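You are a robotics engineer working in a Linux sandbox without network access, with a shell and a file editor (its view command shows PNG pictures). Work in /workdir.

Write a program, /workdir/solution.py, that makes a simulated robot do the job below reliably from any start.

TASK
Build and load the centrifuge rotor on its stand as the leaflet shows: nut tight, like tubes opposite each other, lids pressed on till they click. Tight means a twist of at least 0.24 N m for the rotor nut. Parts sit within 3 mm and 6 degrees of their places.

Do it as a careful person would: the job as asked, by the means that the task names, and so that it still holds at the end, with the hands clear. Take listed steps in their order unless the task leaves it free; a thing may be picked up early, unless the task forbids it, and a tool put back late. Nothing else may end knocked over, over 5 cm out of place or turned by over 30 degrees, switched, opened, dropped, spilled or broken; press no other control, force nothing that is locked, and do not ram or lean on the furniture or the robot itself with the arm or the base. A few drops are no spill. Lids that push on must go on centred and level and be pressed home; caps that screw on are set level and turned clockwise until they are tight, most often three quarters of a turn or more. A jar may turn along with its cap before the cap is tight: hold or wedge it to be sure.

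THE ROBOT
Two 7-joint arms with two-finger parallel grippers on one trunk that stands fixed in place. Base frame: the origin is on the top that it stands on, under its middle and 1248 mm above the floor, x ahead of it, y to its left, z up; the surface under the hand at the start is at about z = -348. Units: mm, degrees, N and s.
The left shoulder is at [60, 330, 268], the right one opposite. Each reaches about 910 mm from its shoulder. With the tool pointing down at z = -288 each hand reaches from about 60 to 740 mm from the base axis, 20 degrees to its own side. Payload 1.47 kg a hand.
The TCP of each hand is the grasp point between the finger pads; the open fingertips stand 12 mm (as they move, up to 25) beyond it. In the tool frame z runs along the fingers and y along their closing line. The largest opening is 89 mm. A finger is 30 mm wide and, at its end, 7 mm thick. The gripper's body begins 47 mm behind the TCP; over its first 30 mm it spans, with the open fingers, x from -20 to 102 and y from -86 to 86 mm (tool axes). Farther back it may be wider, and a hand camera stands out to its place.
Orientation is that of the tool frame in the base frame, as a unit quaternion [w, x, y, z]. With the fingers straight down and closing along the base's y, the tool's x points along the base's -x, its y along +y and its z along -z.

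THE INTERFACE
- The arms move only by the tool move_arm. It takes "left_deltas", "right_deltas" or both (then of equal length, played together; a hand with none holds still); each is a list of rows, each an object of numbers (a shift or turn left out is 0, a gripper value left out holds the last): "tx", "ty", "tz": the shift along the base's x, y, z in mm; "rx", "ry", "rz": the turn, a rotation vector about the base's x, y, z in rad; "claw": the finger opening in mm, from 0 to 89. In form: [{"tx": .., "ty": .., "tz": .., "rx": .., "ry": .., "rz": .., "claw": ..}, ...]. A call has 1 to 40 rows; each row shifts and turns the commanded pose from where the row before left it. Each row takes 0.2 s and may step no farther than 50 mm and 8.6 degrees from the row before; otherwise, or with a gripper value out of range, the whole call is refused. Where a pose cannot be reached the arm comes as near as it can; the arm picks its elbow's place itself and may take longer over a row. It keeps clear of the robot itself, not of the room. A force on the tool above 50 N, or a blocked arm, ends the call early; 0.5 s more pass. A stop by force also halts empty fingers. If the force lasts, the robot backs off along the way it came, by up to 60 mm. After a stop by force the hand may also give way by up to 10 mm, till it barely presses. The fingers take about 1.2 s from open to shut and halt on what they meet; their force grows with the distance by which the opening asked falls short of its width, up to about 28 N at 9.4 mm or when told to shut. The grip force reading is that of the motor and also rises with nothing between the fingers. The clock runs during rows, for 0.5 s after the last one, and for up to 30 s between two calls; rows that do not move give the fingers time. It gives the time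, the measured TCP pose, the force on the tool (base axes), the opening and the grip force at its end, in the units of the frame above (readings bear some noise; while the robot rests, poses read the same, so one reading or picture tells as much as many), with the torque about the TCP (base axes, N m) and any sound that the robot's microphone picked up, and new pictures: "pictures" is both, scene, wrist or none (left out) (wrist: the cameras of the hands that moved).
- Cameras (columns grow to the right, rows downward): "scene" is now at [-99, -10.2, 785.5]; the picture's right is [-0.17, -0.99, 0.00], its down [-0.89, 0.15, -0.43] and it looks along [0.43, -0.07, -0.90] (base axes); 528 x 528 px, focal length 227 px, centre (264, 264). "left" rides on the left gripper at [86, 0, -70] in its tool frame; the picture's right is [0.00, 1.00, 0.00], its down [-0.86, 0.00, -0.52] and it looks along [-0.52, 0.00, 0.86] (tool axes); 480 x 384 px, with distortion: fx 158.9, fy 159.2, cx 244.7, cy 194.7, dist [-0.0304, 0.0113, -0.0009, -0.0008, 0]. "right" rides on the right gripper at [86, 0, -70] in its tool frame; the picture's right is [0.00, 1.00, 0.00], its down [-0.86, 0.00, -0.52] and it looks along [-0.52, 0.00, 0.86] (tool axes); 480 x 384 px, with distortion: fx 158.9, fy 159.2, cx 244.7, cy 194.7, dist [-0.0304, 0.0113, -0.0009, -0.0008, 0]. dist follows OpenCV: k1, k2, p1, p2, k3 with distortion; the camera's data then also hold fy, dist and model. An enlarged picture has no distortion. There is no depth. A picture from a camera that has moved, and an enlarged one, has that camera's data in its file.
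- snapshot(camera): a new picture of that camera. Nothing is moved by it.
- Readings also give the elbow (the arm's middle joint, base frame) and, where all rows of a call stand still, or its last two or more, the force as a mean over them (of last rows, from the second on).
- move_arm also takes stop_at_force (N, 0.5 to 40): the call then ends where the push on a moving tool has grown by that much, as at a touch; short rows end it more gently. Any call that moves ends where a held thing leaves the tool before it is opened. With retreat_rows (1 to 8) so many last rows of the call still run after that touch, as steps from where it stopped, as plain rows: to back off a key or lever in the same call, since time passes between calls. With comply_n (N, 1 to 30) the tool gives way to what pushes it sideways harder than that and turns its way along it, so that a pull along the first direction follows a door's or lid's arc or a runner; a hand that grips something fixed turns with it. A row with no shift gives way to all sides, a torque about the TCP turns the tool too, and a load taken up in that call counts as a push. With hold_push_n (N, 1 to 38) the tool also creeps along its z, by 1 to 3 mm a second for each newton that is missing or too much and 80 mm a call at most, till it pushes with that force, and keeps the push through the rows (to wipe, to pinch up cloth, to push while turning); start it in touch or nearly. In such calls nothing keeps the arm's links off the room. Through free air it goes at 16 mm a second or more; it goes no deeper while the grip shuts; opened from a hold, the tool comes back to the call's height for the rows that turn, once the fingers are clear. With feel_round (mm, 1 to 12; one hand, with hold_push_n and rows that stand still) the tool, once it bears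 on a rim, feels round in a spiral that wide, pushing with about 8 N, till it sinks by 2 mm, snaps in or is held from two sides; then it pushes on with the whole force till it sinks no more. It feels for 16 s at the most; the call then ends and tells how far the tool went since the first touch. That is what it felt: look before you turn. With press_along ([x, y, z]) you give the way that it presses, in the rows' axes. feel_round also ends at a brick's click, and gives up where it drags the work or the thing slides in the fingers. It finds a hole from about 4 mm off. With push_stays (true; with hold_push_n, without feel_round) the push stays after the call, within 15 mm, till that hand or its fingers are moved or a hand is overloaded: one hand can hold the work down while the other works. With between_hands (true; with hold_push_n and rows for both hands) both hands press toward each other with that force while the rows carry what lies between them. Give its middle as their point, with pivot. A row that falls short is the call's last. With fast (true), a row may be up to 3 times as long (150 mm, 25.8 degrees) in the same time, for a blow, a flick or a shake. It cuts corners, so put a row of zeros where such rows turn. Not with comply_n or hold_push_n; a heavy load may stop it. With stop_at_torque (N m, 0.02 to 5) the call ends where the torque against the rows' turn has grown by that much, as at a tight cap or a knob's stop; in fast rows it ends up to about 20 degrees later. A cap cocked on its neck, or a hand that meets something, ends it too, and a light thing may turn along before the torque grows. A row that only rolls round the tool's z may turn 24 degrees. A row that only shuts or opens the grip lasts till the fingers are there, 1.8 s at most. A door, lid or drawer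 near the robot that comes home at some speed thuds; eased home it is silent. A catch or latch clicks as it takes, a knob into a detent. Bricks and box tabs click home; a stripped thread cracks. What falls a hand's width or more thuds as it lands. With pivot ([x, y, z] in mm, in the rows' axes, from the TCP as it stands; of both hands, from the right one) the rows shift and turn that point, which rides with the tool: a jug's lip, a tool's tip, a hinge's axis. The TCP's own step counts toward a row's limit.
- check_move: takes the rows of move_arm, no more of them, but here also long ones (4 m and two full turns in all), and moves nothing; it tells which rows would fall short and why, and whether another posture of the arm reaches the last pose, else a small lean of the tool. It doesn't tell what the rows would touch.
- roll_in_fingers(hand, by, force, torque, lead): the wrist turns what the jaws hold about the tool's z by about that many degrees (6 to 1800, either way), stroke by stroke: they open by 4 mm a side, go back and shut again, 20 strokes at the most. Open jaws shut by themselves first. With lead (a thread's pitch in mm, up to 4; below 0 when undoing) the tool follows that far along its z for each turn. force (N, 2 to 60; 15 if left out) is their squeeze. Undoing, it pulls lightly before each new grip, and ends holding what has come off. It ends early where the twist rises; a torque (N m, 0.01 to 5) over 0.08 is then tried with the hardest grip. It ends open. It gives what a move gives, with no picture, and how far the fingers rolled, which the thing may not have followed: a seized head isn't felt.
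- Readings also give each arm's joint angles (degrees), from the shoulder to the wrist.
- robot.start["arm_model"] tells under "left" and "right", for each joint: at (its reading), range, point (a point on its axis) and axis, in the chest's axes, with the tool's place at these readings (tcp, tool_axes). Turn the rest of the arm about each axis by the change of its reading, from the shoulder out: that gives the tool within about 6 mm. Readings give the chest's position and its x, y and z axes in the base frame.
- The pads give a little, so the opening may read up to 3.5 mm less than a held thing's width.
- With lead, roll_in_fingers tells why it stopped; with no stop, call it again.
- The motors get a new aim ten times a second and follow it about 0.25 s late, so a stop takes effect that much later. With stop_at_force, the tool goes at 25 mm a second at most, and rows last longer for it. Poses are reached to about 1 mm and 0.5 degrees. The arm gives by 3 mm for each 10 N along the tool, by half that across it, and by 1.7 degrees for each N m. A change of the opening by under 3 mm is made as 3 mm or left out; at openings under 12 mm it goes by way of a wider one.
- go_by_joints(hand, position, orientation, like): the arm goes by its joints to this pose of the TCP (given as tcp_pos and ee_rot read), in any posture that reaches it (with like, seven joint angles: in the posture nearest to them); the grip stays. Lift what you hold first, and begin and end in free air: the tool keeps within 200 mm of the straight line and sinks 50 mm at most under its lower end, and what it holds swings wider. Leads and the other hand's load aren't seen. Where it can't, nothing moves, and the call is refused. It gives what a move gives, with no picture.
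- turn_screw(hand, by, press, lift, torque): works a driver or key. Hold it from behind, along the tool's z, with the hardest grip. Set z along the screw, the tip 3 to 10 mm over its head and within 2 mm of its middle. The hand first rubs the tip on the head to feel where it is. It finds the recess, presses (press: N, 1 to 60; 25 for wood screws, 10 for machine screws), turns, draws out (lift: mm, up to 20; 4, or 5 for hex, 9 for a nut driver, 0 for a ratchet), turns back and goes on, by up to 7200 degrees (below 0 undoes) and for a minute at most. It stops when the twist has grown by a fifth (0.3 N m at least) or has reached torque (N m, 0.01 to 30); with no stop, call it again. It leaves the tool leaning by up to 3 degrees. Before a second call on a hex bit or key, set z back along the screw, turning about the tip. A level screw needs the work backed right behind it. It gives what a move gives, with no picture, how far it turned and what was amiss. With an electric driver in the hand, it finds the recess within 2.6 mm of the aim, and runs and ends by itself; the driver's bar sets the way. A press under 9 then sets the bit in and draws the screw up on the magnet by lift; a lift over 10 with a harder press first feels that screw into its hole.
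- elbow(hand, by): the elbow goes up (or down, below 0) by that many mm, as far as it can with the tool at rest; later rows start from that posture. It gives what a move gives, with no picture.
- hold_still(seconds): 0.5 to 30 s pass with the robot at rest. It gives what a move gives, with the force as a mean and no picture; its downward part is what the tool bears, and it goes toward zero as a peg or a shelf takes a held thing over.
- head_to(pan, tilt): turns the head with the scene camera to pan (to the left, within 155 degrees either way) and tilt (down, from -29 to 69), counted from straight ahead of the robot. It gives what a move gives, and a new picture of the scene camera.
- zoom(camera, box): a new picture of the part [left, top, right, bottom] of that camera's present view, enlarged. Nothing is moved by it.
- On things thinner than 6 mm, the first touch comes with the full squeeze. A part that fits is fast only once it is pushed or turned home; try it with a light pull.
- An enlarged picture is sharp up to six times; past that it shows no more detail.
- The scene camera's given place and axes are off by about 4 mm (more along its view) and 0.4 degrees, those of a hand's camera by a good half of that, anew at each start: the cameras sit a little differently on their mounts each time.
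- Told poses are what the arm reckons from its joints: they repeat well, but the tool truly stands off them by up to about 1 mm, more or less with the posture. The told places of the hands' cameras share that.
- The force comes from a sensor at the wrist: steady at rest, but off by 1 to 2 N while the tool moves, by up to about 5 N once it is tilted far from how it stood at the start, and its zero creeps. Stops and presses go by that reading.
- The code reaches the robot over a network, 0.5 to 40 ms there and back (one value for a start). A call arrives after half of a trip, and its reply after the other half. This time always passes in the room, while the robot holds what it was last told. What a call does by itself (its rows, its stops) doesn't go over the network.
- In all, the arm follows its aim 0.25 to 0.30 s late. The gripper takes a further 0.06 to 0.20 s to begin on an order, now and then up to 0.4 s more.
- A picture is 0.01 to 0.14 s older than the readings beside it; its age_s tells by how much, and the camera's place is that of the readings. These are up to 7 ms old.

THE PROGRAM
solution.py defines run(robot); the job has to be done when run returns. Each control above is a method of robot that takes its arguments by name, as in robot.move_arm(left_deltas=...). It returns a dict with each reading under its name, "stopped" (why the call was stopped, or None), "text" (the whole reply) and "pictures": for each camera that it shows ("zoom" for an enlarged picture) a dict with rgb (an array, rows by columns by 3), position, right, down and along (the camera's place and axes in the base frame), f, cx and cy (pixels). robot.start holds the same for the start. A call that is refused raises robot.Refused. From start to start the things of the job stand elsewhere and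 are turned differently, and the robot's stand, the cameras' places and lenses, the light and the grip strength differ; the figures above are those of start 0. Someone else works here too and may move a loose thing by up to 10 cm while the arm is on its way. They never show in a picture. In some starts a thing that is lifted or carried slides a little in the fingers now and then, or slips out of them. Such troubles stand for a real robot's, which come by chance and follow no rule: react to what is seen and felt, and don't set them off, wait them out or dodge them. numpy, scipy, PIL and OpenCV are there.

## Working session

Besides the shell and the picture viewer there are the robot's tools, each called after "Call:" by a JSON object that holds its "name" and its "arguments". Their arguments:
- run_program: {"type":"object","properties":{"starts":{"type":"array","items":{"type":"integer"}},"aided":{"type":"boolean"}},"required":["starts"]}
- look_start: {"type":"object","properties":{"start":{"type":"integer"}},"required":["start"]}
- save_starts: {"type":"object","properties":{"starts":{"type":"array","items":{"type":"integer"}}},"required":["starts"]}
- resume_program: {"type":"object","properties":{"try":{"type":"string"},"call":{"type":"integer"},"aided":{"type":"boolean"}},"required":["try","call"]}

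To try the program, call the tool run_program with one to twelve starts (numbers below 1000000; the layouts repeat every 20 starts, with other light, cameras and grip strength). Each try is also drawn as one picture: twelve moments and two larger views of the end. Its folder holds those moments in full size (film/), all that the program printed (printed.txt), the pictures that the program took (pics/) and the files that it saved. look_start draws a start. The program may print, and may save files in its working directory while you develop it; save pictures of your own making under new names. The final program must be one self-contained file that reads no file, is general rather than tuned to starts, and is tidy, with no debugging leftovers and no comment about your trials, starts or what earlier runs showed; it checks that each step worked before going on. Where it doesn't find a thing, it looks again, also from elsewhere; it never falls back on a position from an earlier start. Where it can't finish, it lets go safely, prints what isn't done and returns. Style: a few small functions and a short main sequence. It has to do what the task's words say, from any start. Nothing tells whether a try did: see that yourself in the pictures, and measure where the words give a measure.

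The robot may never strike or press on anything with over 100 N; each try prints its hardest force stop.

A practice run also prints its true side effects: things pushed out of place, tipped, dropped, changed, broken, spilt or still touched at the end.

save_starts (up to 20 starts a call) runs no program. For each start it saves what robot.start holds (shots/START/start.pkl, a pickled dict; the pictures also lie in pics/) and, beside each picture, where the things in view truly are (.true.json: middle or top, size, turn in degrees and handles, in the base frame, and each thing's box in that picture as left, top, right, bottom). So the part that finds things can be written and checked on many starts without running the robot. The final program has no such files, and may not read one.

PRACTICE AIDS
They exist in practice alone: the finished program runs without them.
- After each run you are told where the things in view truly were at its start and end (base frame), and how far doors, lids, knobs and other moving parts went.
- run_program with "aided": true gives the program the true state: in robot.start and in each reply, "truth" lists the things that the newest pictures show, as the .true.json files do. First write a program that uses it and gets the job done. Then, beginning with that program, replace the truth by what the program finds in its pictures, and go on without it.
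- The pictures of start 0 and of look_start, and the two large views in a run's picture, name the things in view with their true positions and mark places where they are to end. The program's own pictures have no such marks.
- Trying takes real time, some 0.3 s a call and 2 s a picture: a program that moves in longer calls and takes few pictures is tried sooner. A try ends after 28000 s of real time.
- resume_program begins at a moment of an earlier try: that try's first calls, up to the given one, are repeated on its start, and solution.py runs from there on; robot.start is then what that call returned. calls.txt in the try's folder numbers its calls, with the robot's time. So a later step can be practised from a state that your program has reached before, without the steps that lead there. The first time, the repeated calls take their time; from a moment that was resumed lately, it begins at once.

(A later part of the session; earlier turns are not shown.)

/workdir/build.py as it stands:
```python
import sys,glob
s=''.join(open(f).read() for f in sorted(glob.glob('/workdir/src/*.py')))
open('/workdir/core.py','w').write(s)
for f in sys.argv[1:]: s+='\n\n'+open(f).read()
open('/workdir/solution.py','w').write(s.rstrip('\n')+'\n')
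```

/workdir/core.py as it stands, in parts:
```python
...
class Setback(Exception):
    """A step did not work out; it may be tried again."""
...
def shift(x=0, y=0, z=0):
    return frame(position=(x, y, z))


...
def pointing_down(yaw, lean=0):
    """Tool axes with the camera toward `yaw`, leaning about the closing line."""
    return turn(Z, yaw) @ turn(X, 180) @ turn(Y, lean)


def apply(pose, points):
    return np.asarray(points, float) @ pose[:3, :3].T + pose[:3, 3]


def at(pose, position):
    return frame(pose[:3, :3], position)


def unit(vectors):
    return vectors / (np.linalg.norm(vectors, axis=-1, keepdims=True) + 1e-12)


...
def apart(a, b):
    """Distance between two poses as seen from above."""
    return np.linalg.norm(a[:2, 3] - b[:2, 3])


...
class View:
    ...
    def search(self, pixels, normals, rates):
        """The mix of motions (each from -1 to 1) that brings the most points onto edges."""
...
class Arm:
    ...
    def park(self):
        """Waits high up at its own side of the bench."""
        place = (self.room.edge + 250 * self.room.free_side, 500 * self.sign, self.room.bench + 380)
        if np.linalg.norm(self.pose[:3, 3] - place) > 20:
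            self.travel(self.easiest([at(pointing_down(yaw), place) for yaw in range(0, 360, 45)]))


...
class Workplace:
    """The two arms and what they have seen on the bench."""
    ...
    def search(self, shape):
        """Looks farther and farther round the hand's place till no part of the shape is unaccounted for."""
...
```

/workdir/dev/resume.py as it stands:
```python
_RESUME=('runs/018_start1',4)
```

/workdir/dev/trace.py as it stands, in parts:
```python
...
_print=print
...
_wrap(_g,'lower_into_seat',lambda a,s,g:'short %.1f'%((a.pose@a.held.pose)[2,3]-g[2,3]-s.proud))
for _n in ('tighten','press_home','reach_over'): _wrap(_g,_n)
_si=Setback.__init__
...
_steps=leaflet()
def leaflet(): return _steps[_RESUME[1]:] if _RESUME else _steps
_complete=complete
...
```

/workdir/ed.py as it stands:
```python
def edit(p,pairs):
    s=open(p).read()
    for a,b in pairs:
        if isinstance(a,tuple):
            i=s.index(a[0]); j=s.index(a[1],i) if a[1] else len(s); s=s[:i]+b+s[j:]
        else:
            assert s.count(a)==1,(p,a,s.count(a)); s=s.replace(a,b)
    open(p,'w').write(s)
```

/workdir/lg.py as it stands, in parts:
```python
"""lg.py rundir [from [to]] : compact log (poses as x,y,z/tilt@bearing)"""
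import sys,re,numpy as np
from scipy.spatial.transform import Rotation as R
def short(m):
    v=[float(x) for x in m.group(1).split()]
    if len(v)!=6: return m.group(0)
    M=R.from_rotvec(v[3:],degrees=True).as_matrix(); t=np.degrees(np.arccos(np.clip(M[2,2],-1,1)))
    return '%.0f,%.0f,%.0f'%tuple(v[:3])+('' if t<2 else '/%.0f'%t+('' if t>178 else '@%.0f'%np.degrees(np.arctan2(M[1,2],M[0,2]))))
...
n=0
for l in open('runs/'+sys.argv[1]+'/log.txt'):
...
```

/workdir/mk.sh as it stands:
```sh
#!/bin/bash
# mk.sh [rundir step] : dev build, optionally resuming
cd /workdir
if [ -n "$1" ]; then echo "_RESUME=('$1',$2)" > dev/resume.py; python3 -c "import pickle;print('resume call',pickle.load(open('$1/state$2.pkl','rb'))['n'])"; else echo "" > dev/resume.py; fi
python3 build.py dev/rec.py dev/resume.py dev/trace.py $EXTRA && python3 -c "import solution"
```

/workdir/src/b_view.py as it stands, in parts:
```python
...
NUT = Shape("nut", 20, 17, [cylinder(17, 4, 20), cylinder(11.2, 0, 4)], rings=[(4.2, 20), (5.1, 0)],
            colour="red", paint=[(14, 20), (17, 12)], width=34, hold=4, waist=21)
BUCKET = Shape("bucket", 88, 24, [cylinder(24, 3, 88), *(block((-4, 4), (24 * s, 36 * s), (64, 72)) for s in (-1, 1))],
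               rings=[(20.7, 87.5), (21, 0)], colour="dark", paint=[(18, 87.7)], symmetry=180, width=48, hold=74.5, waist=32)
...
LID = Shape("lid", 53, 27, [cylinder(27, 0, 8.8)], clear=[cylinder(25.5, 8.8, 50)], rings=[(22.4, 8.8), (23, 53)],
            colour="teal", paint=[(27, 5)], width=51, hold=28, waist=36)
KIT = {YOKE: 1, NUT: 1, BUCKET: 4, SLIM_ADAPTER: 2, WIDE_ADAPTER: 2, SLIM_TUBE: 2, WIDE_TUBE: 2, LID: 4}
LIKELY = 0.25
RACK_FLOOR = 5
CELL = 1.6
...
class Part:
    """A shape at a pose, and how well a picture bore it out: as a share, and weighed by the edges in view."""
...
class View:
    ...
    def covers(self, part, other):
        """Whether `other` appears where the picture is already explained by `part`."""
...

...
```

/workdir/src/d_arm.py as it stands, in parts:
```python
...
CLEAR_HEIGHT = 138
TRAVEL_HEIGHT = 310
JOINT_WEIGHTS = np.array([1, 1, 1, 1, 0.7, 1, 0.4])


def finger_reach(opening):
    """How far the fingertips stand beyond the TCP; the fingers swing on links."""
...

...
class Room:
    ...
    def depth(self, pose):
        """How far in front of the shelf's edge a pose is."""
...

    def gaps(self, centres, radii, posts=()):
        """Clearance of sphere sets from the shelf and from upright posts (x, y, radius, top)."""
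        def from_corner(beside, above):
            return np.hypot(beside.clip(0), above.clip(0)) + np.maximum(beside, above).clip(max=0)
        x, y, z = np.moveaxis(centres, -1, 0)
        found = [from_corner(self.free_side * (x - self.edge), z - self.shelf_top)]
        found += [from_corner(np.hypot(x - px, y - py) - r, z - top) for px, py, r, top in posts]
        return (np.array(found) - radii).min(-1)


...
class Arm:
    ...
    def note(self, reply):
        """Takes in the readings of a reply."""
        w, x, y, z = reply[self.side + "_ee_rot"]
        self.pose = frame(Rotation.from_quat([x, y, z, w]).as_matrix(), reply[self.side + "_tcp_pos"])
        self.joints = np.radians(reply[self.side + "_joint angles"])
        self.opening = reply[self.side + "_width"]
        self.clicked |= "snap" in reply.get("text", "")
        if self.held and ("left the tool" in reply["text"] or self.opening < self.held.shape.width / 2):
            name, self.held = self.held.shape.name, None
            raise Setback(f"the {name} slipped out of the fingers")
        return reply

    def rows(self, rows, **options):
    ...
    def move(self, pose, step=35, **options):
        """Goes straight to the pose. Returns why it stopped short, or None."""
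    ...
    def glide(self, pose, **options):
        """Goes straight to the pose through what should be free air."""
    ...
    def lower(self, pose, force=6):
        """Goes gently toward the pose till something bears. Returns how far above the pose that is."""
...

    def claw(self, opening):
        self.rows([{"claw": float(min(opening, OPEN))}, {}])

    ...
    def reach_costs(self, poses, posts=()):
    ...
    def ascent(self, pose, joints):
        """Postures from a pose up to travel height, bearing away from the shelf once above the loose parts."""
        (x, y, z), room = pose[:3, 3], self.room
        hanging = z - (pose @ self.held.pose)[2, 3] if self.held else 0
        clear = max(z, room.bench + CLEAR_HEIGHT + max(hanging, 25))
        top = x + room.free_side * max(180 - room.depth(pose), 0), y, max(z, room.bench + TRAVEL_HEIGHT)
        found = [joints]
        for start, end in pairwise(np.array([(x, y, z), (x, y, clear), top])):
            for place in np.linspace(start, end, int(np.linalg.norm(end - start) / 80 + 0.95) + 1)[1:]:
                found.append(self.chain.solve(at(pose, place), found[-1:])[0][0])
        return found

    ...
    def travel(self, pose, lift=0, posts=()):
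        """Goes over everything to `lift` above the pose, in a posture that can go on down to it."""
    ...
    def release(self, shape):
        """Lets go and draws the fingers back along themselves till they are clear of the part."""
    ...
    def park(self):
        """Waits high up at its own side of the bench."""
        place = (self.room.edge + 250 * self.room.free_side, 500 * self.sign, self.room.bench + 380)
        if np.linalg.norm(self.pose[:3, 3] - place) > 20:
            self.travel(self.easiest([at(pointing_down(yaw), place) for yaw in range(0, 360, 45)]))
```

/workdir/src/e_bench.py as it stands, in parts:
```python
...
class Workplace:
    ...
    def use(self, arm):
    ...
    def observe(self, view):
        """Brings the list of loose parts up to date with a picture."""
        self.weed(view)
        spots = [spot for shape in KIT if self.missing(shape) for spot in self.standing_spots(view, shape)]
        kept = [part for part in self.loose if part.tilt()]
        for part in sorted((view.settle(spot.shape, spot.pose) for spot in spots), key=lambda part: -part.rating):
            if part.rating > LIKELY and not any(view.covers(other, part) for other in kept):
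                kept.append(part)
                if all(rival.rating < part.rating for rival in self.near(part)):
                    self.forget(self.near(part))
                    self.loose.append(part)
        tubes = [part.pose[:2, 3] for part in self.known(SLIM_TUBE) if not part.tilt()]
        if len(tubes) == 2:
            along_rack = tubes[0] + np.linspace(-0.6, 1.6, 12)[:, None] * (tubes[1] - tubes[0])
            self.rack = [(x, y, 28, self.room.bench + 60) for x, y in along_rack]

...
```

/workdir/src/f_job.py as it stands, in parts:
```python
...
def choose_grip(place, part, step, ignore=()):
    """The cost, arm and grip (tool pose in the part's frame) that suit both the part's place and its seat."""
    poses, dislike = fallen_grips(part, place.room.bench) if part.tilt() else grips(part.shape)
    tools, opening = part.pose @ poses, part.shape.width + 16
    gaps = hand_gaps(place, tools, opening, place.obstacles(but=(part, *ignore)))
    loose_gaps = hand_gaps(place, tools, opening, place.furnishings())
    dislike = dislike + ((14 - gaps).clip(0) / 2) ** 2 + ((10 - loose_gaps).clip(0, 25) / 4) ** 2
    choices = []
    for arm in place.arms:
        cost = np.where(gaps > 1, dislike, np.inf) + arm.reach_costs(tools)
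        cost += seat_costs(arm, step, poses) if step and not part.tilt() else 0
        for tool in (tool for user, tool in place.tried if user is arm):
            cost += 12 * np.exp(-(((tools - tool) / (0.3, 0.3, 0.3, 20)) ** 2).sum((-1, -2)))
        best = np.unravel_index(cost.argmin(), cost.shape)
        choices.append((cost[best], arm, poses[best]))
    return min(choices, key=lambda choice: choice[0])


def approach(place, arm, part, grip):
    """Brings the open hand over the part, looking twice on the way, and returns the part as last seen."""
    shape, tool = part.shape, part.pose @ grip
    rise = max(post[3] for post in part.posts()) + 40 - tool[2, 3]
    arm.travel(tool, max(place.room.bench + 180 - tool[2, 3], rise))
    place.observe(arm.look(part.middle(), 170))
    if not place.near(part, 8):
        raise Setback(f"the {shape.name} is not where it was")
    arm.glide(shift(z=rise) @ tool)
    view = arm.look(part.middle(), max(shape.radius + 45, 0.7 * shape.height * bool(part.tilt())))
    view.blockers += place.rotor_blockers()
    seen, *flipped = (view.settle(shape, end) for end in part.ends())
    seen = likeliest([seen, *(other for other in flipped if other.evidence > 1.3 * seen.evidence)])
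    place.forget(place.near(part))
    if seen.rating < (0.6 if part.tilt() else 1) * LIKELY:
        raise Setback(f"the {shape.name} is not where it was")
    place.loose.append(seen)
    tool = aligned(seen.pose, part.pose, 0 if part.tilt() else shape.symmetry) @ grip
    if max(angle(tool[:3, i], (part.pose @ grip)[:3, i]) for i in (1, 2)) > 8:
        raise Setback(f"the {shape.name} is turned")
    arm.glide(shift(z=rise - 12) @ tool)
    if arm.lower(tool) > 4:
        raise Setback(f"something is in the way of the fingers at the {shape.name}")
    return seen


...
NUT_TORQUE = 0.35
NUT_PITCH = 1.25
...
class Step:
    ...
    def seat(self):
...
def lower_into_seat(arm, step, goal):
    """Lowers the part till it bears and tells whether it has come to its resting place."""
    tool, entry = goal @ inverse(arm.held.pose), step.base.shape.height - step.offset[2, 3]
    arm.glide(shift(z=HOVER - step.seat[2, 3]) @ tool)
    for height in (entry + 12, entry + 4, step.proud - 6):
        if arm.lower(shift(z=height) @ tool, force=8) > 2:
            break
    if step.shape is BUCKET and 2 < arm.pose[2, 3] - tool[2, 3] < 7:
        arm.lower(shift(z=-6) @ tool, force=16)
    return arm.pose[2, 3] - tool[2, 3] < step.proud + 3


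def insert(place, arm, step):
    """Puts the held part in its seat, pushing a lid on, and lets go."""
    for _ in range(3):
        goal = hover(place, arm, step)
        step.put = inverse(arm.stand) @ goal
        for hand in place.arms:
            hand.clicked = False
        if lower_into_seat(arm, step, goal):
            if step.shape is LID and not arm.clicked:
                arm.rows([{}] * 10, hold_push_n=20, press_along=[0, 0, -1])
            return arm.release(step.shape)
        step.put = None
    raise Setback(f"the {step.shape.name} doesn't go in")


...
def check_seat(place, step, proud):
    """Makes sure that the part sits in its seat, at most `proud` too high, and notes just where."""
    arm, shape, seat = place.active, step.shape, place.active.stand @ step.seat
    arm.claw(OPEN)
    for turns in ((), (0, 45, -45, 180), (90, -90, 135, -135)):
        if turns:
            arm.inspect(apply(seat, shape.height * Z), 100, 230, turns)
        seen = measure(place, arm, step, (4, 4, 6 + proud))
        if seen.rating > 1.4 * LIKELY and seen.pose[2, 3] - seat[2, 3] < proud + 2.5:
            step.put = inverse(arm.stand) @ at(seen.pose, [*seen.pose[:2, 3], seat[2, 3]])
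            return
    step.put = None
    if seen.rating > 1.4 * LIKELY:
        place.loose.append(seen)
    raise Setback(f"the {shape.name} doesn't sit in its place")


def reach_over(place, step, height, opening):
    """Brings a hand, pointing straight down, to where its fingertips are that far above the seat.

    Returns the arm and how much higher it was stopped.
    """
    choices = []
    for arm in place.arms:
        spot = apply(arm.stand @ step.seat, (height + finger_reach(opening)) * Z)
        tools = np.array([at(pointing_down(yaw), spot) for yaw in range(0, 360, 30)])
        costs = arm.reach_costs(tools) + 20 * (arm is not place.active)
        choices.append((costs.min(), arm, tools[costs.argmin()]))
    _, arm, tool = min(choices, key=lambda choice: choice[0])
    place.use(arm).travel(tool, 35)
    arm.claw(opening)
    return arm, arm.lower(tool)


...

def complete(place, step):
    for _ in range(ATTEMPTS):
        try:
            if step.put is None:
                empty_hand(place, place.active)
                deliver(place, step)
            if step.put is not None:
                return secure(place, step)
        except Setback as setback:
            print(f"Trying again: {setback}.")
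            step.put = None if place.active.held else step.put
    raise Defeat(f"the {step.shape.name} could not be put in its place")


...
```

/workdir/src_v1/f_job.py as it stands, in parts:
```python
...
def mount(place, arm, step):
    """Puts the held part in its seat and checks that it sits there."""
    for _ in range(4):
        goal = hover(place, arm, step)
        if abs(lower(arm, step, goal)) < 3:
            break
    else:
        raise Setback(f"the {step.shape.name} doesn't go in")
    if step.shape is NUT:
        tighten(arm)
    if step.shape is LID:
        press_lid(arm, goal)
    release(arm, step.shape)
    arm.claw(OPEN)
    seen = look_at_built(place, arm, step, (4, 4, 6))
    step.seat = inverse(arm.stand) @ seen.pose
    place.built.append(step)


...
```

View /workdir/view/m.png

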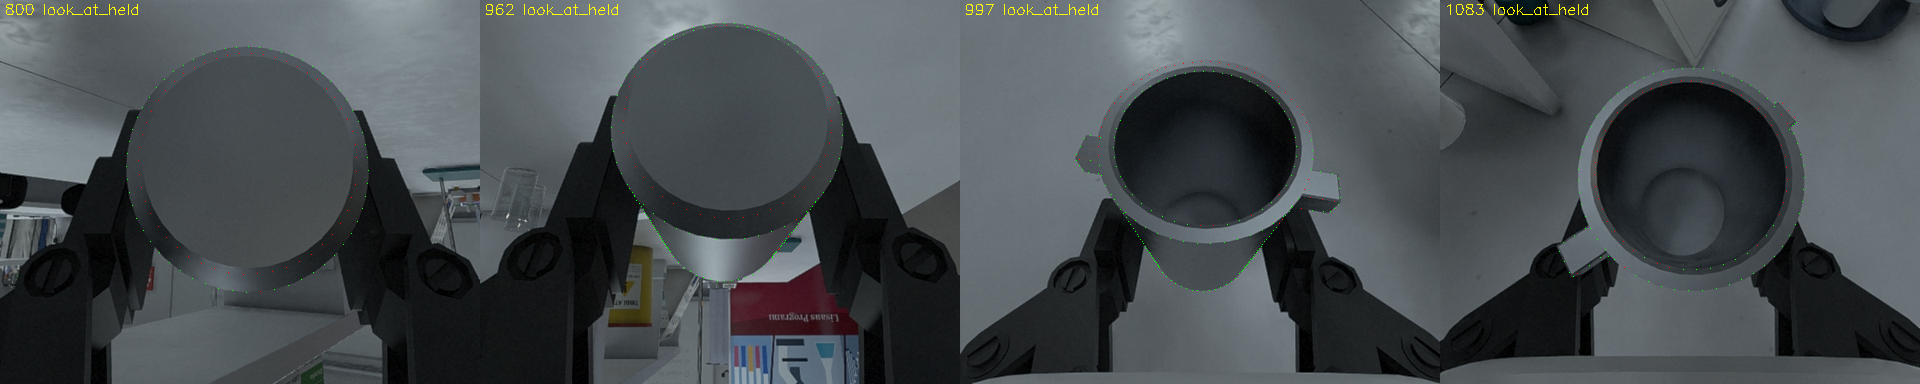

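```bash
cd /workdir && export OMP_NUM_THREADS=1 OPENBLAS_NUM_THREADS=1 && python3 - <<'E'
from ed import edit
edit('src/d_arm.py',[
('''        self.opening = reply[self.side + "_width"]
''','''        self.opening, self.force = reply[self.side + "_width"], np.array(reply[self.side + "_ft_force"])
'''),
('''    def claw(self, opening):''','''    def press_till_click(self):
        """Pushes down harder and harder, steering against the arm's sideways give, and then eases off."""
        start = aim = self.pose[:3, 3]
        while not self.clicked and self.force[2] < HARDEST_PUSH and aim[2] > start[2] - 60:
            row = [*(start[:2] - self.pose[:2, 3] + SIDEWAYS_GIVE * self.force[:2]), -2]
            aim = aim + row
            if self.move(shift(*row) @ self.pose):
                return
        self.move(shift(*(self.pose[:3, 3] - aim)) @ self.pose)

    def claw(self, opening):'''),
('''TRAVEL_HEIGHT = 310
''','''TRAVEL_HEIGHT = 310
HARDEST_PUSH = 39
SIDEWAYS_GIVE = 0.15
'''),
('''    def gaps(self, centres, radii, posts=()):''','''    def roomy(self, pose):
        """The place (x, y) nearest to a pose that is well away from the shelf and the columns."""
        place = pose[:2, 3] + (self.free_side * max(180 - self.depth(pose), 0), 0)
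        for *centre, radius, _ in self.columns:
            place += unit(place - centre) * max(radius + 145 - np.linalg.norm(place - centre), 0)
        return place

    def gaps(self, centres, radii, posts=()):'''),
('''bearing away from the shelf once above the loose parts."""''','''bearing off into free room once above the loose parts."""'''),
('''        top = x + room.free_side * max(180 - room.depth(pose), 0), y, max(z, room.bench + TRAVEL_HEIGHT)
''','''        top = *room.roomy(pose), max(z, room.bench + TRAVEL_HEIGHT)
'''),
('''        """Waits high up at its own side of the bench."""
        place = (self.room.edge + 250 * self.room.free_side, 500 * self.sign, self.room.bench + 380)
''','''        """Waits high up at its own side of the bench; farther out if the robot stands on the bench itself."""
        room = self.room
        place = room.edge + 250 * room.free_side, (500 if room.free_side > 0 else 740) * self.sign, room.bench + 380
'''),
])
edit('src/e_bench.py',[
('''            if part.rating > LIKELY and not any(view.covers(other, part) for other in kept):''',
'''            bar = SURE if part.shape is BUCKET else LIKELY
            if part.rating > bar and not any(view.covers(other, part) for other in kept):'''),
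])
edit('src/b_view.py',[('LIKELY = 0.25\n','LIKELY, SURE = 0.25, 0.35\n')])
edit('src/f_job.py',[
('''            cost += 12 * np.exp(-(((tools - tool) / (0.3, 0.3, 0.3, 20)) ** 2).sum((-1, -2)))
''','''            cost += 12 * np.exp(-(((tools - tool) / (0.3, 0.3, 0.3, 20)) ** 2).sum((-1, -2)))
            cost += 4 * (apart(tool, tools.reshape(-1, 4, 4)[0]) < 25)
'''),
('''    arm.glide(shift(z=rise) @ tool)
''','''    arm.glide(shift(z=rise) @ tool, stop_at_force=8)
'''),
('''    arm.glide(shift(z=rise - 12) @ tool)
''','''    arm.glide(shift(z=rise - 12) @ tool, stop_at_force=8)
'''),
('''    if step.shape is BUCKET and 2 < arm.pose[2, 3] - tool[2, 3] < 7:
        arm.lower(shift(z=-6) @ tool, force=16)
''','''    height = arm.pose[2, 3] - tool[2, 3]
    if step.shape is BUCKET and 2 < height < 7:
        arm.lower(shift(z=-6) @ tool, force=16)
    elif step.proud + 3 < height < entry + 2:
        arm.rows([{}] * 10, hold_push_n=10, feel_round=3, press_along=[0, 0, -1])
'''),
('''            if step.shape is LID and not arm.clicked:
                arm.rows([{}] * 10, hold_push_n=20, press_along=[0, 0, -1])
''','''            if step.shape is LID:
                arm.press_till_click()
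'''),
('''        if seen.rating > 1.4 * LIKELY and''','''        if seen.rating > SURE and'''),
('''    if seen.rating > 1.4 * LIKELY:''','''    if seen.rating > SURE:'''),
(('def reach_over(','def complete('),'''def reach_for(place, step):
    """Brings an open hand, pointing straight down, round the part that rests on its seat. Returns the arm."""
    shape, choices = step.shape, []
    for arm in place.arms:
        spot = apply(arm.stand @ step.seat, (step.proud + shape.hold + finger_reach(shape.width + 12)) * Z)
        tools = np.array([at(pointing_down(yaw), spot) for yaw in range(0, 360, 30)])
        costs = arm.reach_costs(tools) + 20 * (arm is not place.active)
        choices.append((costs.min(), arm, tools[costs.argmin()]))
    _, arm, tool = min(choices, key=lambda choice: choice[0])
    place.use(arm).travel(tool, 40)
    arm.claw(shape.width + 12)
    if arm.lower(tool) > 4:
        raise Setback(f"something is in the way of the fingers at the {shape.name}")
    return arm


def tighten(place, step):
    arm = reach_for(place, step)
    for _ in range(5):
        reply = arm.note(arm.robot.roll_in_fingers(hand=arm.side, by=1080, torque=NUT_TORQUE, lead=NUT_PITCH))
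        if "rose to the torque asked for" in reply["text"]:
            return arm.release(NUT)
    raise Setback("the nut doesn't come tight")


def press_home(place, step):
    """Takes a fresh grip on a lid that hasn't clicked and pushes again; failing that, it counts as a loose part."""
    arm = reach_for(place, step)
    arm.claw(0)
    arm.press_till_click()
    arm.release(LID)
    if not arm.clicked:
        place.loose.append(Part(LID, arm.stand @ step.seat @ shift(z=step.proud), 1))
        step.put = None
        raise Setback("the lid doesn't click")


def secure(place, step):
    """Checks the part that was put in its seat, and screws or presses it home."""
    if step.shape is not LID or not place.active.clicked:
        check_seat(place, step, step.proud)
    if step.shape is LID and not place.active.clicked:
        press_home(place, step)
    if step.shape is NUT:
        tighten(place, step)
        check_seat(place, step, 0)
    place.built.append(step)


'''),
])
E
sed -i "s/('tighten','press_home','reach_over')/('tighten','press_home','reach_for')/" dev/trace.py; ./mk.sh runs/018_start6 14; grep -n "== step" runs/018_start6/log.txt | tail -4
```

```text
resume call 631
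134:== step 14 lid at call 631
146:== step 15 lid at call 676
154:== step 16 lid at call 709
162:== step 17 lid at call 743
```

Call:
{"name": "resume_program", "arguments": {"try": "018_start6", "call": 631, "aided": true}}

```text
start 6: the program ran to its end; ended at 1204 s after 171 calls; force stops 0; side effects: none; picture: runs/020_start6/film.png
truly, at the start (base frame, mm): rotor stand middle [514.0, 63.0, -284.0], turned 91.0 degrees; rotor yoke middle [382.0, -134.0, -334.0], turned 92.0 degrees; rotor bucket middle [607.0, -95.0, -304.0], turned 83.0 degrees; wide culture tube middle [480.0, 358.0, -290.0], turned 138.0 degrees; rotor bucket middle [388.0, -384.0, -304.0], turned 163.0 degrees; slim bore adapter middle [633.0, 408.0, -300.0], turned -170.0 degrees; slim culture tube middle [376.0, 455.0, -283.0], turned 90.0 degrees; rotor bucket middle [521.0, -309.0, -304.0], turned 119.0 degrees; wide bore adapter middle [244.0, 382.0, -300.0], turned -71.0 degrees; wide culture tube middle [507.0, 465.0, -290.0], turned 127.0 degrees; slim bore adapter middle [360.0, 162.0, -300.0], turned 48.0 degrees; rotor nut middle [553.0, -410.0, -338.0], turned -136.0 degrees; bucket lid middle [460.0, 266.0, -321.0], turned 165.0 degrees; bucket lid middle [669.0, 177.0, -321.0], turned -14.0 degrees; bucket lid middle [357.0, 249.0, -321.0], turned 103.0 degrees
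truly, at the end (base frame, mm): rotor stand middle [514.0, 63.0, -284.0], turned 91.0 degrees; rotor yoke middle [514.0, 64.0, -250.0], turned 90.0 degrees; rotor bucket middle [586.0, 64.0, -274.0], turned -180.0 degrees; wide bore adapter middle [517.0, -9.0, -266.0], turned -29.0 degrees; wide culture tube middle [515.0, 134.0, -252.0], turned 108.0 degrees; rotor bucket middle [515.0, 135.0, -274.0], turned 90.0 degrees; slim bore adapter middle [442.0, 63.0, -266.0], turned 146.0 degrees; slim culture tube middle [585.0, 64.0, -250.0], turned 75.0 degrees; rotor bucket middle [442.0, 63.0, -274.0], turned -180.0 degrees; wide bore adapter middle [516.0, 134.0, -266.0], turned -179.0 degrees; wide culture tube middle [518.0, -10.0, -252.0], turned 68.0 degrees; rotor bucket middle [517.0, -9.0, -274.0], turned 91.0 degrees; slim bore adapter middle [585.0, 64.0, -266.0], turned 31.0 degrees; slim culture tube middle [441.0, 64.0, -250.0], turned -30.0 degrees; rotor nut middle [514.0, 63.0, -226.0], turned -65.0 degrees; bucket lid middle [586.0, 64.0, -209.0], turned 150.0 degrees
calls 801 real 303 cpu 12
```

```bash
cd /workdir && python3 lg.py 020_start6 | grep -E 'snap|!!|lower_into|press|reach'; awk '$2=="move_arm" && ($3!~/[a-z]/){print $1,$4,$5,$6,$7,$9,$10,$11}' runs/020_start6/state.txt | head -48
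```

```text
#659 lower_into_seat (left [lid] 586,65,-237) -> short -1.1
#667  move_arm: heard: snap
#697 lower_into_seat (left [lid] 443,64,-237) -> short -0.7
#702  move_arm: heard: snap
#733 lower_into_seat (left [lid] 515,136,-237) -> short -1.5
#737  move_arm: heard: snap
#753 !! the left hand was stopped: stopped in row 1 (left hand): the force on the tool changed by as much as was asked; the commanded pose now lies on the row's line, as 
#788 lower_into_seat (left [lid] 517,-8,-237) -> short -0.9
#793  move_arm: heard: snap
653 [554.3, 82.1, -121.2] 50.8 [0.5, 0.1, -0.8]
660 [587.0, 64.9, -185.1] 50.8 [-0.9, 1.0, 3.8]
661 [586.9, 64.9, -185.2] 50.8 [-1.4, 0.9, 6.8]
662 [587.3, 64.8, -185.3] 50.8 [-2.8, 1.7, 10.7]
663 [587.5, 64.7, -185.3] 50.8 [-3.0, 1.5, 13.5]
664 [587.9, 64.6, -185.4] 50.8 [-3.5, 2.4, 16.6]
665 [588.0, 64.5, -185.6] 50.8 [-2.9, 2.3, 19.0]
666 [587.9, 64.4, -185.8] 50.8 [-2.0, 1.9, 20.9]
667 [587.4, 65.0, -186.5] 50.8 [-2.2, 1.4, 22.4]
668 [587.1, 64.9, -186.2] 50.8 [1.6, 0.4, 0.6]
669 [586.8, 64.8, -186.5] 64.8 [0.7, 0.3, -0.3]
670 [586.1, 65.2, -142.4] 64.8 [0.2, 0.3, -0.3]
691 [411.7, 81.2, -121.8] 50.8 [0.6, 0.3, -0.5]
698 [442.5, 63.0, -185.5] 50.8 [-0.2, 1.2, 4.5]
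699 [442.7, 62.8, -185.6] 50.8 [-0.5, 1.2, 8.6]
700 [442.9, 63.1, -185.7] 50.8 [-1.9, 1.4, 13.2]
701 [443.0, 63.1, -185.8] 50.8 [-2.4, 2.3, 17.5]
702 [442.5, 63.1, -186.9] 50.8 [-1.0, 1.5, 18.7]
703 [442.0, 63.9, -186.9] 50.8 [0.9, -0.1, 0.0]
704 [441.8, 63.9, -187.3] 64.8 [0.3, 0.6, -0.3]
705 [441.2, 64.3, -142.2] 64.8 [0.3, 0.6, -0.5]
727 [484.6, 154.1, -120.7] 50.8 [0.6, 0.3, -0.8]
734 [515.3, 135.5, -186.3] 50.8 [-1.4, 1.6, 4.5]
735 [515.3, 135.4, -186.3] 50.8 [-2.2, 2.2, 8.9]
736 [515.4, 135.5, -186.4] 50.8 [-3.6, 2.0, 13.2]
737 [515.0, 135.6, -187.4] 50.8 [-3.4, 2.8, 15.2]
738 [515.1, 135.7, -187.2] 50.8 [0.3, 0.9, 0.4]
739 [515.2, 135.7, -187.3] 64.8 [0.4, 0.5, -0.3]
740 [515.1, 135.8, -142.3] 64.8 [0.3, 0.5, -0.7]
782 [516.0, 27.5, -118.1] 50.8 [0.4, 0.9, -0.9]
789 [517.8, -9.5, -183.1] 50.8 [-1.2, 1.7, 4.1]
790 [517.9, -9.5, -183.2] 50.8 [-2.8, 2.0, 8.2]
791 [517.8, -9.5, -183.2] 50.8 [-2.8, 2.3, 11.2]
792 [517.9, -9.7, -183.3] 50.8 [-4.5, 3.2, 15.6]
793 [517.3, -9.4, -184.2] 50.8 [-4.2, 2.3, 16.6]
794 [517.2, -9.6, -184.1] 50.8 [0.6, 0.6, 0.1]
795 [517.1, -9.3, -184.4] 64.8 [0.7, 0.8, -0.6]
796 [516.7, -17.3, -140.0] 64.8 [0.4, 0.9, -0.7]
801 [384.9, 500.6, 32.5] 64.8 [0.7, 0.7, -0.4]
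```

```bash
cd /workdir && export OMP_NUM_THREADS=1 OPENBLAS_NUM_THREADS=1 && sed -i 's/def leaflet(): return _steps\[_RESUME\[1\]:\] if/def leaflet(): return _steps[_RESUME[1]:_RESUME[2]] if/' dev/trace.py && sed -i "s/_RESUME=('\$1',\$2)/_RESUME=('\$1',\$2,\${3:-99})/" mk.sh && ./mk.sh runs/018_start19 0 1 && cat dev/resume.py
```

```text
resume call 129
_RESUME=('runs/018_start19',0,1)
```

```bash
cd /workdir && awk '$1>=748 && $1<=775 && $2!="zoom"{print $1,$2,$3,$4,$5,$6,$7,$10,$11,$12}' runs/020_start6/state.txt; grep '#753' runs/020_start6/log.txt | cut -c1-400
```

```text
748 go_by_joints approach 1133.0 [216.4, 313.9, -167.8] [0.3, 0.6, -0.2]
749 move_arm approach 1133.8 [215.5, 314.3, -167.2] [0.4, 0.7, -0.3]
751 move_arm approach 1138.2 [215.4, 314.8, -257.8] [0.8, 0.8, 0.2]
753 move_arm approach 1139.5 [215.2, 313.2, -261.0] [0.4, 0.5, -0.5]
754 move_arm fetch 1141.0 [215.5, 313.5, -261.0] [0.4, 0.6, -0.5]
755 go_by_joints approach 1142.2 [215.8, 313.4, -184.1] [0.4, 0.6, -0.5]
756 go_by_joints approach 1143.3 [249.1, 313.5, -135.0] [0.3, 0.6, -0.6]
757 go_by_joints approach 1144.4 [282.5, 313.3, -86.0] [-0.2, 0.7, -0.7]
758 go_by_joints approach 1146.6 [315.3, 314.2, -37.4] [0.3, 0.7, -0.5]
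759 go_by_joints approach 1148.0 [363.5, 360.2, -39.3] [0.3, 0.8, -0.4]
760 go_by_joints approach 1149.5 [345.7, 376.7, -50.8] [0.4, 0.9, -0.4]
761 go_by_joints approach 1150.8 [315.4, 313.4, -36.9] [0.2, 0.7, -0.4]
762 go_by_joints approach 1151.8 [281.9, 314.0, -81.0] [0.7, 0.4, -0.1]
763 go_by_joints approach 1153.0 [248.1, 314.3, -124.0] [0.5, 0.4, -0.2]
764 go_by_joints approach 1154.0 [213.6, 314.0, -167.9] [0.1, 0.5, -0.5]
765 move_arm approach 1154.8 [214.9, 314.2, -166.4] [0.4, 0.6, -0.5]
767 move_arm approach 1159.4 [214.2, 313.7, -258.9] [0.7, 0.6, -0.3]
769 move_arm approach 1160.6 [213.4, 314.4, -269.8] [0.5, 0.4, -0.2]
770 move_arm approach 1162.4 [214.4, 314.4, -296.1] [0.7, 0.5, -0.1]
771 move_arm fetch 1163.9 [214.3, 314.3, -296.0] [0.8, 0.5, -0.2]
772 move_arm fetch 1166.3 [214.0, 314.8, -225.7] [0.7, 0.6, -1.0]
773 go_by_joints 1167.4 [213.6, 314.9, -157.0] 50.8 0.7, -0.9] [384.0,
774 go_by_joints 1168.6 [264.7, 314.9, -96.3] 50.8 0.8, -1.1] [384.1,
775 go_by_joints 1169.8 [315.5, 314.7, -36.8] 50.8 0.5, -1.0] [384.0,
#753 !! the left hand was stopped: stopped in row 1 (left hand): the force on the tool changed by as much as was asked; the commanded pose now lies on the row's line, as far along as the tool got
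```

Call:
{"name": "resume_program", "arguments": {"try": "018_start19", "call": 129, "aided": true}}

```text
start 19: the program ran to its end; ended at 212 s after 40 calls; force stops 0; side effects: none; picture: runs/021_start19/film.png
truly, at the start (base frame, mm): rotor stand middle [520.0, 108.0, -284.0], turned -4.0 degrees; rotor yoke middle [601.0, -125.0, -334.0], turned 85.0 degrees; rotor bucket middle [406.0, -89.0, -304.0], turned -98.0 degrees; wide bore adapter middle [492.0, 379.0, -300.0], turned 6.0 degrees; wide culture tube middle [498.0, 243.0, -290.0], turned -110.0 degrees; rotor bucket middle [395.0, -181.0, -304.0], turned -61.0 degrees; slim bore adapter middle [672.0, 246.0, -300.0], turned -111.0 degrees; slim culture tube middle [430.0, 505.0, -283.0], turned 99.0 degrees; rotor bucket middle [458.0, -378.0, -304.0], turned 159.0 degrees; wide bore adapter middle [263.0, 392.0, -300.0], turned -71.0 degrees; wide culture tube middle [515.0, 589.0, -290.0], turned -48.0 degrees; rotor bucket middle [631.0, -347.0, -304.0], turned 71.0 degrees; slim bore adapter middle [561.0, 380.0, -300.0], turned -159.0 degrees; slim culture tube middle [320.0, 488.0, -283.0], turned 99.0 degrees; rotor nut middle [301.0, -214.0, -338.0], turned -160.0 degrees; bucket lid middle [511.0, 312.0, -321.0], turned 179.0 degrees
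truly, at the end (base frame, mm): rotor stand middle [520.0, 108.0, -284.0], turned -4.0 degrees; rotor yoke middle [520.0, 108.0, -250.0], turned 86.0 degrees; rotor bucket middle [406.0, -89.0, -304.0], turned -98.0 degrees; wide bore adapter middle [492.0, 379.0, -300.0], turned 6.0 degrees; wide culture tube middle [498.0, 243.0, -290.0], turned -110.0 degrees; rotor bucket middle [395.0, -181.0, -304.0], turned -61.0 degrees; slim bore adapter middle [672.0, 246.0, -300.0], turned -111.0 degrees; slim culture tube middle [430.0, 505.0, -283.0], turned 99.0 degrees; rotor bucket middle [458.0, -378.0, -304.0], turned 159.0 degrees; wide bore adapter middle [263.0, 392.0, -300.0], turned -71.0 degrees; wide culture tube middle [515.0, 589.0, -290.0], turned -48.0 degrees; rotor bucket middle [631.0, -347.0, -304.0], turned 71.0 degrees; slim bore adapter middle [561.0, 380.0, -300.0], turned -159.0 degrees; slim culture tube middle [320.0, 488.0, -283.0], turned 99.0 degrees; rotor nut middle [301.0, -214.0, -338.0], turned -160.0 degrees; bucket lid middle [511.0, 312.0, -321.0], turned 179.0 degrees
calls 169 real 74 cpu 4
```

```bash
cd /workdir && python3 lg.py 021_start19; awk '$1>=154 && $2!="zoom"{print $1,$2,$3,$4,$13,$14,$15,$16,$18,$19,$20}' runs/021_start19/state.txt | head -12; export OMP_NUM_THREADS=1 OPENBLAS_NUM_THREADS=1; ./mk.sh runs/018_start1 4
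```

```text
== step 0 yoke at call 130
#143 approach (right <602,-126,-349 r0.64> 0,0,20/180) -> <602,-125,-349 r0.62>
#153 look_at_held (right) <0,1,20/180 r0.55>
#154 measure (right [stand] (5 5 0.70)) -> <522,107,-348 r0.71> nominal 522,107,-348
#159  move_arm: the right tool went since the first touch: [-0.7, -0.7, -19.0] | stopped in row 10 (right hand): it sank and bears again, or is held from two sides; the c
#159 lower_into_seat (right [yoke] 522,107,-264) -> short -0.5
#163 measure (right [yoke] (4 4 6)) -> <521,107,-264 r0.60> nominal 522,107,-264
155 move_arm lower_into_seat 190.7 [521.1, 108.0, -150.2] 72.0 [0.0, 0.0, -4.2]
156 move_arm lower_into_seat 192.8 [522.2, 107.9, -188.9] 72.0 [0.3, 0.1, -3.6]
157 move_arm lower_into_seat 193.9 [521.3, 107.9, -195.9] 72.0 [0.5, -0.3, -3.7]
158 move_arm lower_into_seat 196.0 [521.4, 108.4, -225.7] 72.0 [-0.1, -0.6, -2.8]
159 move_arm lower_into_seat 199.5 [520.7, 107.8, -244.9] 72.0 [1.1, 1.6, -3.0]
160 move_arm 201.6 [435.6, 107.6, -246.0] 85.6 0.1 -0.1, 0.1] 
161 move_arm 203.1 [435.6, 107.1, -201.1] 85.6 0.1 -0.3, 0.1] 
162 move_arm 204.0 [435.6, 107.4, -201.1] 88.8 0.0 -0.2, 0.1] 
164 go_by_joints 205.0 [435.6, 107.7, -184.8] 88.8 0.0 -0.3, -0.2] 
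165 go_by_joints 205.9 [435.6, 107.7, -111.1] 88.8 0.1 0.3, -0.1] 
166 go_by_joints 206.9 [435.6, 107.6, -37.6] 88.8 0.0 -0.1, 0.3] 
167 go_by_joints 208.2 [435.8, -244.7, 10.3] 88.8 0.1 -0.8, 0.5] 
resume call 298
```

Call:
{"name": "resume_program", "arguments": {"try": "018_start1", "call": 298, "aided": true}}

```text
start 1: the program ran to its end; ended at 849 s after 279 calls; force stops 0; side effects: none; picture: runs/022_start1/film.png
truly, at the start (base frame, mm): rotor stand middle [186.0, -1.0, 64.0], turned -83.0 degrees; rotor yoke middle [257.0, 210.0, 14.0], turned -90.0 degrees; wide bore adapter middle [237.0, -336.0, 48.0], turned -176.0 degrees; wide culture tube middle [217.0, -488.0, 58.0], turned 121.0 degrees; rotor bucket middle [111.0, 225.0, 44.0], turned -119.0 degrees; slim bore adapter middle [122.0, -228.0, 48.0], turned 61.0 degrees; slim culture tube middle [274.0, -405.0, 65.0], turned -90.0 degrees; rotor bucket middle [370.0, 365.0, 44.0], turned 170.0 degrees; wide bore adapter middle [365.0, -329.0, 48.0], turned 27.0 degrees; wide culture tube middle [297.0, -492.0, 58.0], turned 29.0 degrees; rotor bucket middle [247.0, 407.0, 44.0], turned 5.0 degrees; slim bore adapter middle [457.0, -285.0, 48.0], turned -53.0 degrees; slim culture tube middle [386.0, -405.0, 65.0], turned -90.0 degrees; rotor nut middle [349.0, 480.0, 10.0], turned -111.0 degrees; bucket lid middle [138.0, -149.0, 27.0], turned -75.0 degrees; bucket lid middle [208.0, -243.0, 27.0], turned 111.0 degrees
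truly, at the end (base frame, mm): rotor stand middle [186.0, -1.0, 64.0], turned -83.0 degrees; rotor yoke middle [186.0, -1.0, 98.0], turned -83.0 degrees; rotor bucket middle [178.0, 70.0, 74.0], turned 97.0 degrees; wide bore adapter middle [237.0, -336.0, 48.0], turned -176.0 degrees; wide culture tube middle [217.0, -488.0, 58.0], turned 121.0 degrees; rotor bucket middle [111.0, 225.0, 44.0], turned -119.0 degrees; slim bore adapter middle [122.0, -228.0, 48.0], turned 61.0 degrees; slim culture tube middle [274.0, -405.0, 65.0], turned -90.0 degrees; rotor bucket middle [258.0, 7.0, 74.0], turned 6.0 degrees; wide bore adapter middle [365.0, -329.0, 48.0], turned 27.0 degrees; wide culture tube middle [297.0, -492.0, 58.0], turned 29.0 degrees; rotor bucket middle [115.0, -11.0, 74.0], turned 6.0 degrees; slim bore adapter middle [457.0, -285.0, 48.0], turned -53.0 degrees; slim culture tube middle [386.0, -405.0, 65.0], turned -90.0 degrees; rotor nut middle [186.0, -1.0, 122.0], turned 113.0 degrees; bucket lid middle [138.0, -149.0, 27.0], turned -75.0 degrees
Not finished: the bucket could not be put in its place. Still to be put on the rotor: bucket, slim adapter, slim adapter, wide adapter, wide adapter, slim tube, slim tube, wide tube, wide tube, lid, lid, lid, lid.
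calls 513 real 322 cpu 25
```

```bash
cd /workdir && python3 lg.py 022_start1 | grep -v refused | cut -c1-150; grep -c refused runs/022_start1/log.txt; awk '$1>=345 && $2=="go_by_joints"' runs/022_start1/state.txt | awk '{print $1,$5,$6,$7,$13,$14,$15}' | head -70 | tr '\n' ';'
```

```text
== step 4 bucket at call 299
#317 !! the bucket is not where it was
#327 !! the left arm finds no way to [161. 467. 97.]
#338 !! the right arm finds no way to [112. 224. 98.]
#356 approach (left <161,467,-0 r0.77> 0,0,101/160@90) -> <160,466,-0 r0.68>
#366 look_at_held (left) <34,0,94/160@-179 r0.73>
#367 measure (left [yoke] (5 5 0.70)) -> <187,-1,83 r0.55> nominal 187,-1,84
#371 lower_into_seat (left [bucket] 178,70,29) -> short 0.6
#375 measure (left [bucket] (4 4 6)) -> <178,70,30 r0.59> nominal 178,70,29
== step 5 bucket at call 375
#388 !! the right arm finds no way to [112. 224. 96.]
#400 !! the left arm finds no way to [112. 224. 100.]
#416 !! the right arm finds no way to [112. 224. 100.]
#428 !! the left arm finds no way to [112. 224. 100.]
#436 !! the left arm finds no way to [112. 224. 100.]
#448 !! the right arm finds no way to [112. 224. 100.]
#451 !! the right arm finds no way to [112. 224. 98.]
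#466 !! the left arm finds no way to [112. 224. 100.]
#473 !! the left arm finds no way to [112. 224. 100.]
#478 !! the right arm finds no way to [112. 224. 100.]
#485 !! the right arm finds no way to [112. 224. 96.]
#490 !! the right arm finds no way to [112. 224. 96.]
#501 !! the left arm finds no way to [112. 224. 100.]
#508 !! the left arm finds no way to [112. 224. 100.]
Not finished: the bucket could not be put in its place. Still to be put on the rotor: bucket, slim adapter, slim adapter, wide adapter, wide adapter, 
64
347 [225.2, 609.3, 351.4] [253.5, -741.4, 379.5];348 [178.5, 490.6, 309.9] [253.5, -741.4, 379.6];349 [169.7, 478.5, 244.8] [253.6, -741.2, 379.6];350 [160.8, 466.6, 179.7] [253.6, -741.3, 379.6];359 465.7, 238.0] 48.0 -741.2, 379.6] 64.0;360 491.1, 309.6] 48.0 -741.3, 379.6] 64.0;361 376.4, 307.6] 48.0 -741.4, 379.6] 64.0;362 214.6, 307.1] 48.0 -741.4, 379.6] 64.0;363 77.8, 309.5] 48.0 -741.3, 379.6] 64.0;364 65.1, 278.9] 48.0 -741.2, 379.6] 64.0;376 [193.5, 72.0, 241.2] [253.6, -741.2, 379.6];377 [193.7, 71.9, 310.2] [253.6, -741.2, 379.6];378 [324.0, 225.1, 359.4] [253.8, -741.1, 379.6];379 [319.5, 426.8, 412.2] [253.8, -741.1, 379.6];380 [328.4, 577.1, 407.2] [253.8, -741.0, 379.6];381 [253.2, 739.8, 379.4] [254.0, -740.9, 379.5];384 [253.4, 740.3, 380.1] [334.4, -573.9, 404.3];385 [253.5, 740.3, 380.1] [324.3, -421.0, 408.1];386 [253.7, 740.1, 379.9] [389.3, -123.8, 372.3];387 [253.4, 740.3, 379.8] [147.7, 150.9, 309.6];388 [253.4, 740.2, 379.8] [141.2, 170.4, 278.3];389 [253.3, 740.4, 379.8] [150.8, 151.9, 310.2];390 [253.7, 740.0, 379.8] [420.1, -130.6, 358.8];391 [253.7, 740.0, 379.9] [359.9, -461.8, 388.3];392 [254.1, 739.8, 379.8] [340.3, -601.2, 390.2];393 [254.1, 739.8, 379.8] [253.0, -739.5, 379.5];396 [350.8, 350.7, 407.0] [254.1, -740.4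, 379.8];397 [148.4, 151.7, 309.5] [253.9, -740.6, 379.8];398 [130.9, 187.4, 244.7] [254.1, -740.4, 379.8];399 [119.4, 204.7, 211.4] [254.1, -740.5, 379.8];400 [116.7, 208.9, 203.7] [254.1, -740.5, 379.8];401 [131.1, 178.9, 256.8] [254.0, -740.4, 379.8];402 [145.1, 148.8, 309.5] [254.1, -740.5, 379.8];403 [358.4, 344.4, 393.5] [254.0, -740.5, 379.8];404 [251.1, 739.6, 379.1] [254.4, -740.1, 379.9];407 [255.8, 740.1, 380.2] [373.1, -520.7, 409.2];408 [255.7, 740.1, 380.2] [339.9, -312.0, 416.3];409 [255.7, 740.1, 380.2] [213.0, -197.6, 399.0];410 [255.6, 740.2, 380.3] [228.9, -25.7, 383.1];411 [255.6, 740.3, 380.2] [148.7, 150.8, 308.7];412 [255.6, 740.1, 380.2] [130.5, 186.9, 244.5];413 [255.5, 740.3, 380.2] [147.8, 150.8, 309.7];414 [255.5, 740.4, 380.1] [147.9, 150.8, 309.7];415 [255.5, 740.3, 380.2] [130.4, 187.7, 244.4];416 [255.6, 740.3, 380.1] [149.0, 151.1, 309.7];417 [255.8, 740.2, 380.0] [321.7, -6.3, 356.1];418 [255.6, 740.2, 380.0] [379.7, -212.1, 390.6];419 [255.5, 740.3, 380.0] [319.0, -395.8, 412.1];420 [255.8, 740.0, 379.9] [339.0, -556.5, 407.6];421 [255.6, 740.2, 379.9] [254.0, -739.2, 379.8];424 [312.6, 541.4, 423.5] [253.6, -740.9, 379.7];425 [287.8, 362.5, 404.2] [253.3, -741.2, 379.7];426 [147.2, 151.2, 309.1] [253.3, -741.1, 379.7];427 [138.3, 168.0, 276.2] [253.5, -740.9, 379.8];428 [136.4, 172.1, 268.6] [253.6, -740.9, 379.7];430 [147.0, 149.7, 309.5] [253.5, -740.9, 379.8];431 [135.7, 174.5, 328.7] [253.6, -740.9, 379.8];432 [148.9, 150.1, 309.6] [253.5, -741.0, 379.8];433 [130.4, 187.0, 244.0] [253.6, -740.9, 379.7];434 [127.1, 190.3, 235.9] [253.6, -740.9, 379.7];435 [137.2, 169.9, 273.4] [253.5, -740.8, 379.8];436 [147.0, 149.7, 309.9] [253.5, -740.9, 379.7];437 [311.5, 342.0, 407.6] [253.5, -741.0, 379.7];438 [342.4, 532.1, 413.5] [253.9, -740.6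, 379.7];439 [254.7, 739.4, 379.3] [253.3, -741.3, 379.8];442 [252.3, 740.5, 379.5] [410.4, -545.1, 396.7];443 [251.9, 741.0, 379.4] [425.8, -314.9, 407.3];444 [252.2, 740.8, 379.4] [319.4, -137.8, 411.7];445 [252.2, 740.9, 379.4] [269.5, 20.4, 369.3];446 [252.0, 740.8, 379.4] [148.3, 150.3, 309.5];
```

```bash
cd /workdir && export OMP_NUM_THREADS=1 OPENBLAS_NUM_THREADS=1 && cat > dev/probe.py <<'E'
import re
def _row(a,b):
    way=b[:3,3]-a[:3,3]; spin=Rotation.from_matrix(b[:3,:3]@a[:3,:3].T).as_rotvec()
    return dict(zip(("tx","ty","tz","rx","ry","rz"),np.r_[way,spin].tolist()))
def _run(robot):
    place=Workplace(robot); L,R=place.arms; raw=robot.r
    away=unit(np.array([51,-105,0.]))
    def probe(arm,tag):
        arm.travel(at(pointing_down(-64,-20),[230,110,310])); _print(tag,np.degrees(arm.joints).round())
        for yaw in (-100,-64,-30,0):
            out=[]
            for lean in (-10,-20,-30,-40):
                tool=at(pointing_down(yaw,lean),[111,225,99]); P=[arm.pose,at(tool,arm.pose[:3,3]),shift(*(away*70+[30,0,40]))@tool,tool]+[shift(z=20*k)@tool for k in range(1,11)]
                t=raw.check_move(**{arm.side+'_deltas':[_row(a,b) for a,b in pairwise(P)]})['text']
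                m=re.search(r'\(row (\d+): ([^;]*);',t); out.append(f"{lean}: "+(f"z{99+20*(int(m[1])-3)} {m[2][-22:]}" if m else t[:20]))
            _print(tag,yaw,' | '.join(out))
    L.park(); R.claw(64); probe(R,'R')
    L.travel(at(pointing_down(120),[-100,720,420])); _print('L out',np.degrees(L.joints).round()); probe(R,'R2')
    R.park(); L.claw(64); probe(L,'L')
E
EXTRA=dev/probe.py ./mk.sh runs/018_start1 4
```

```text
resume call 298
```

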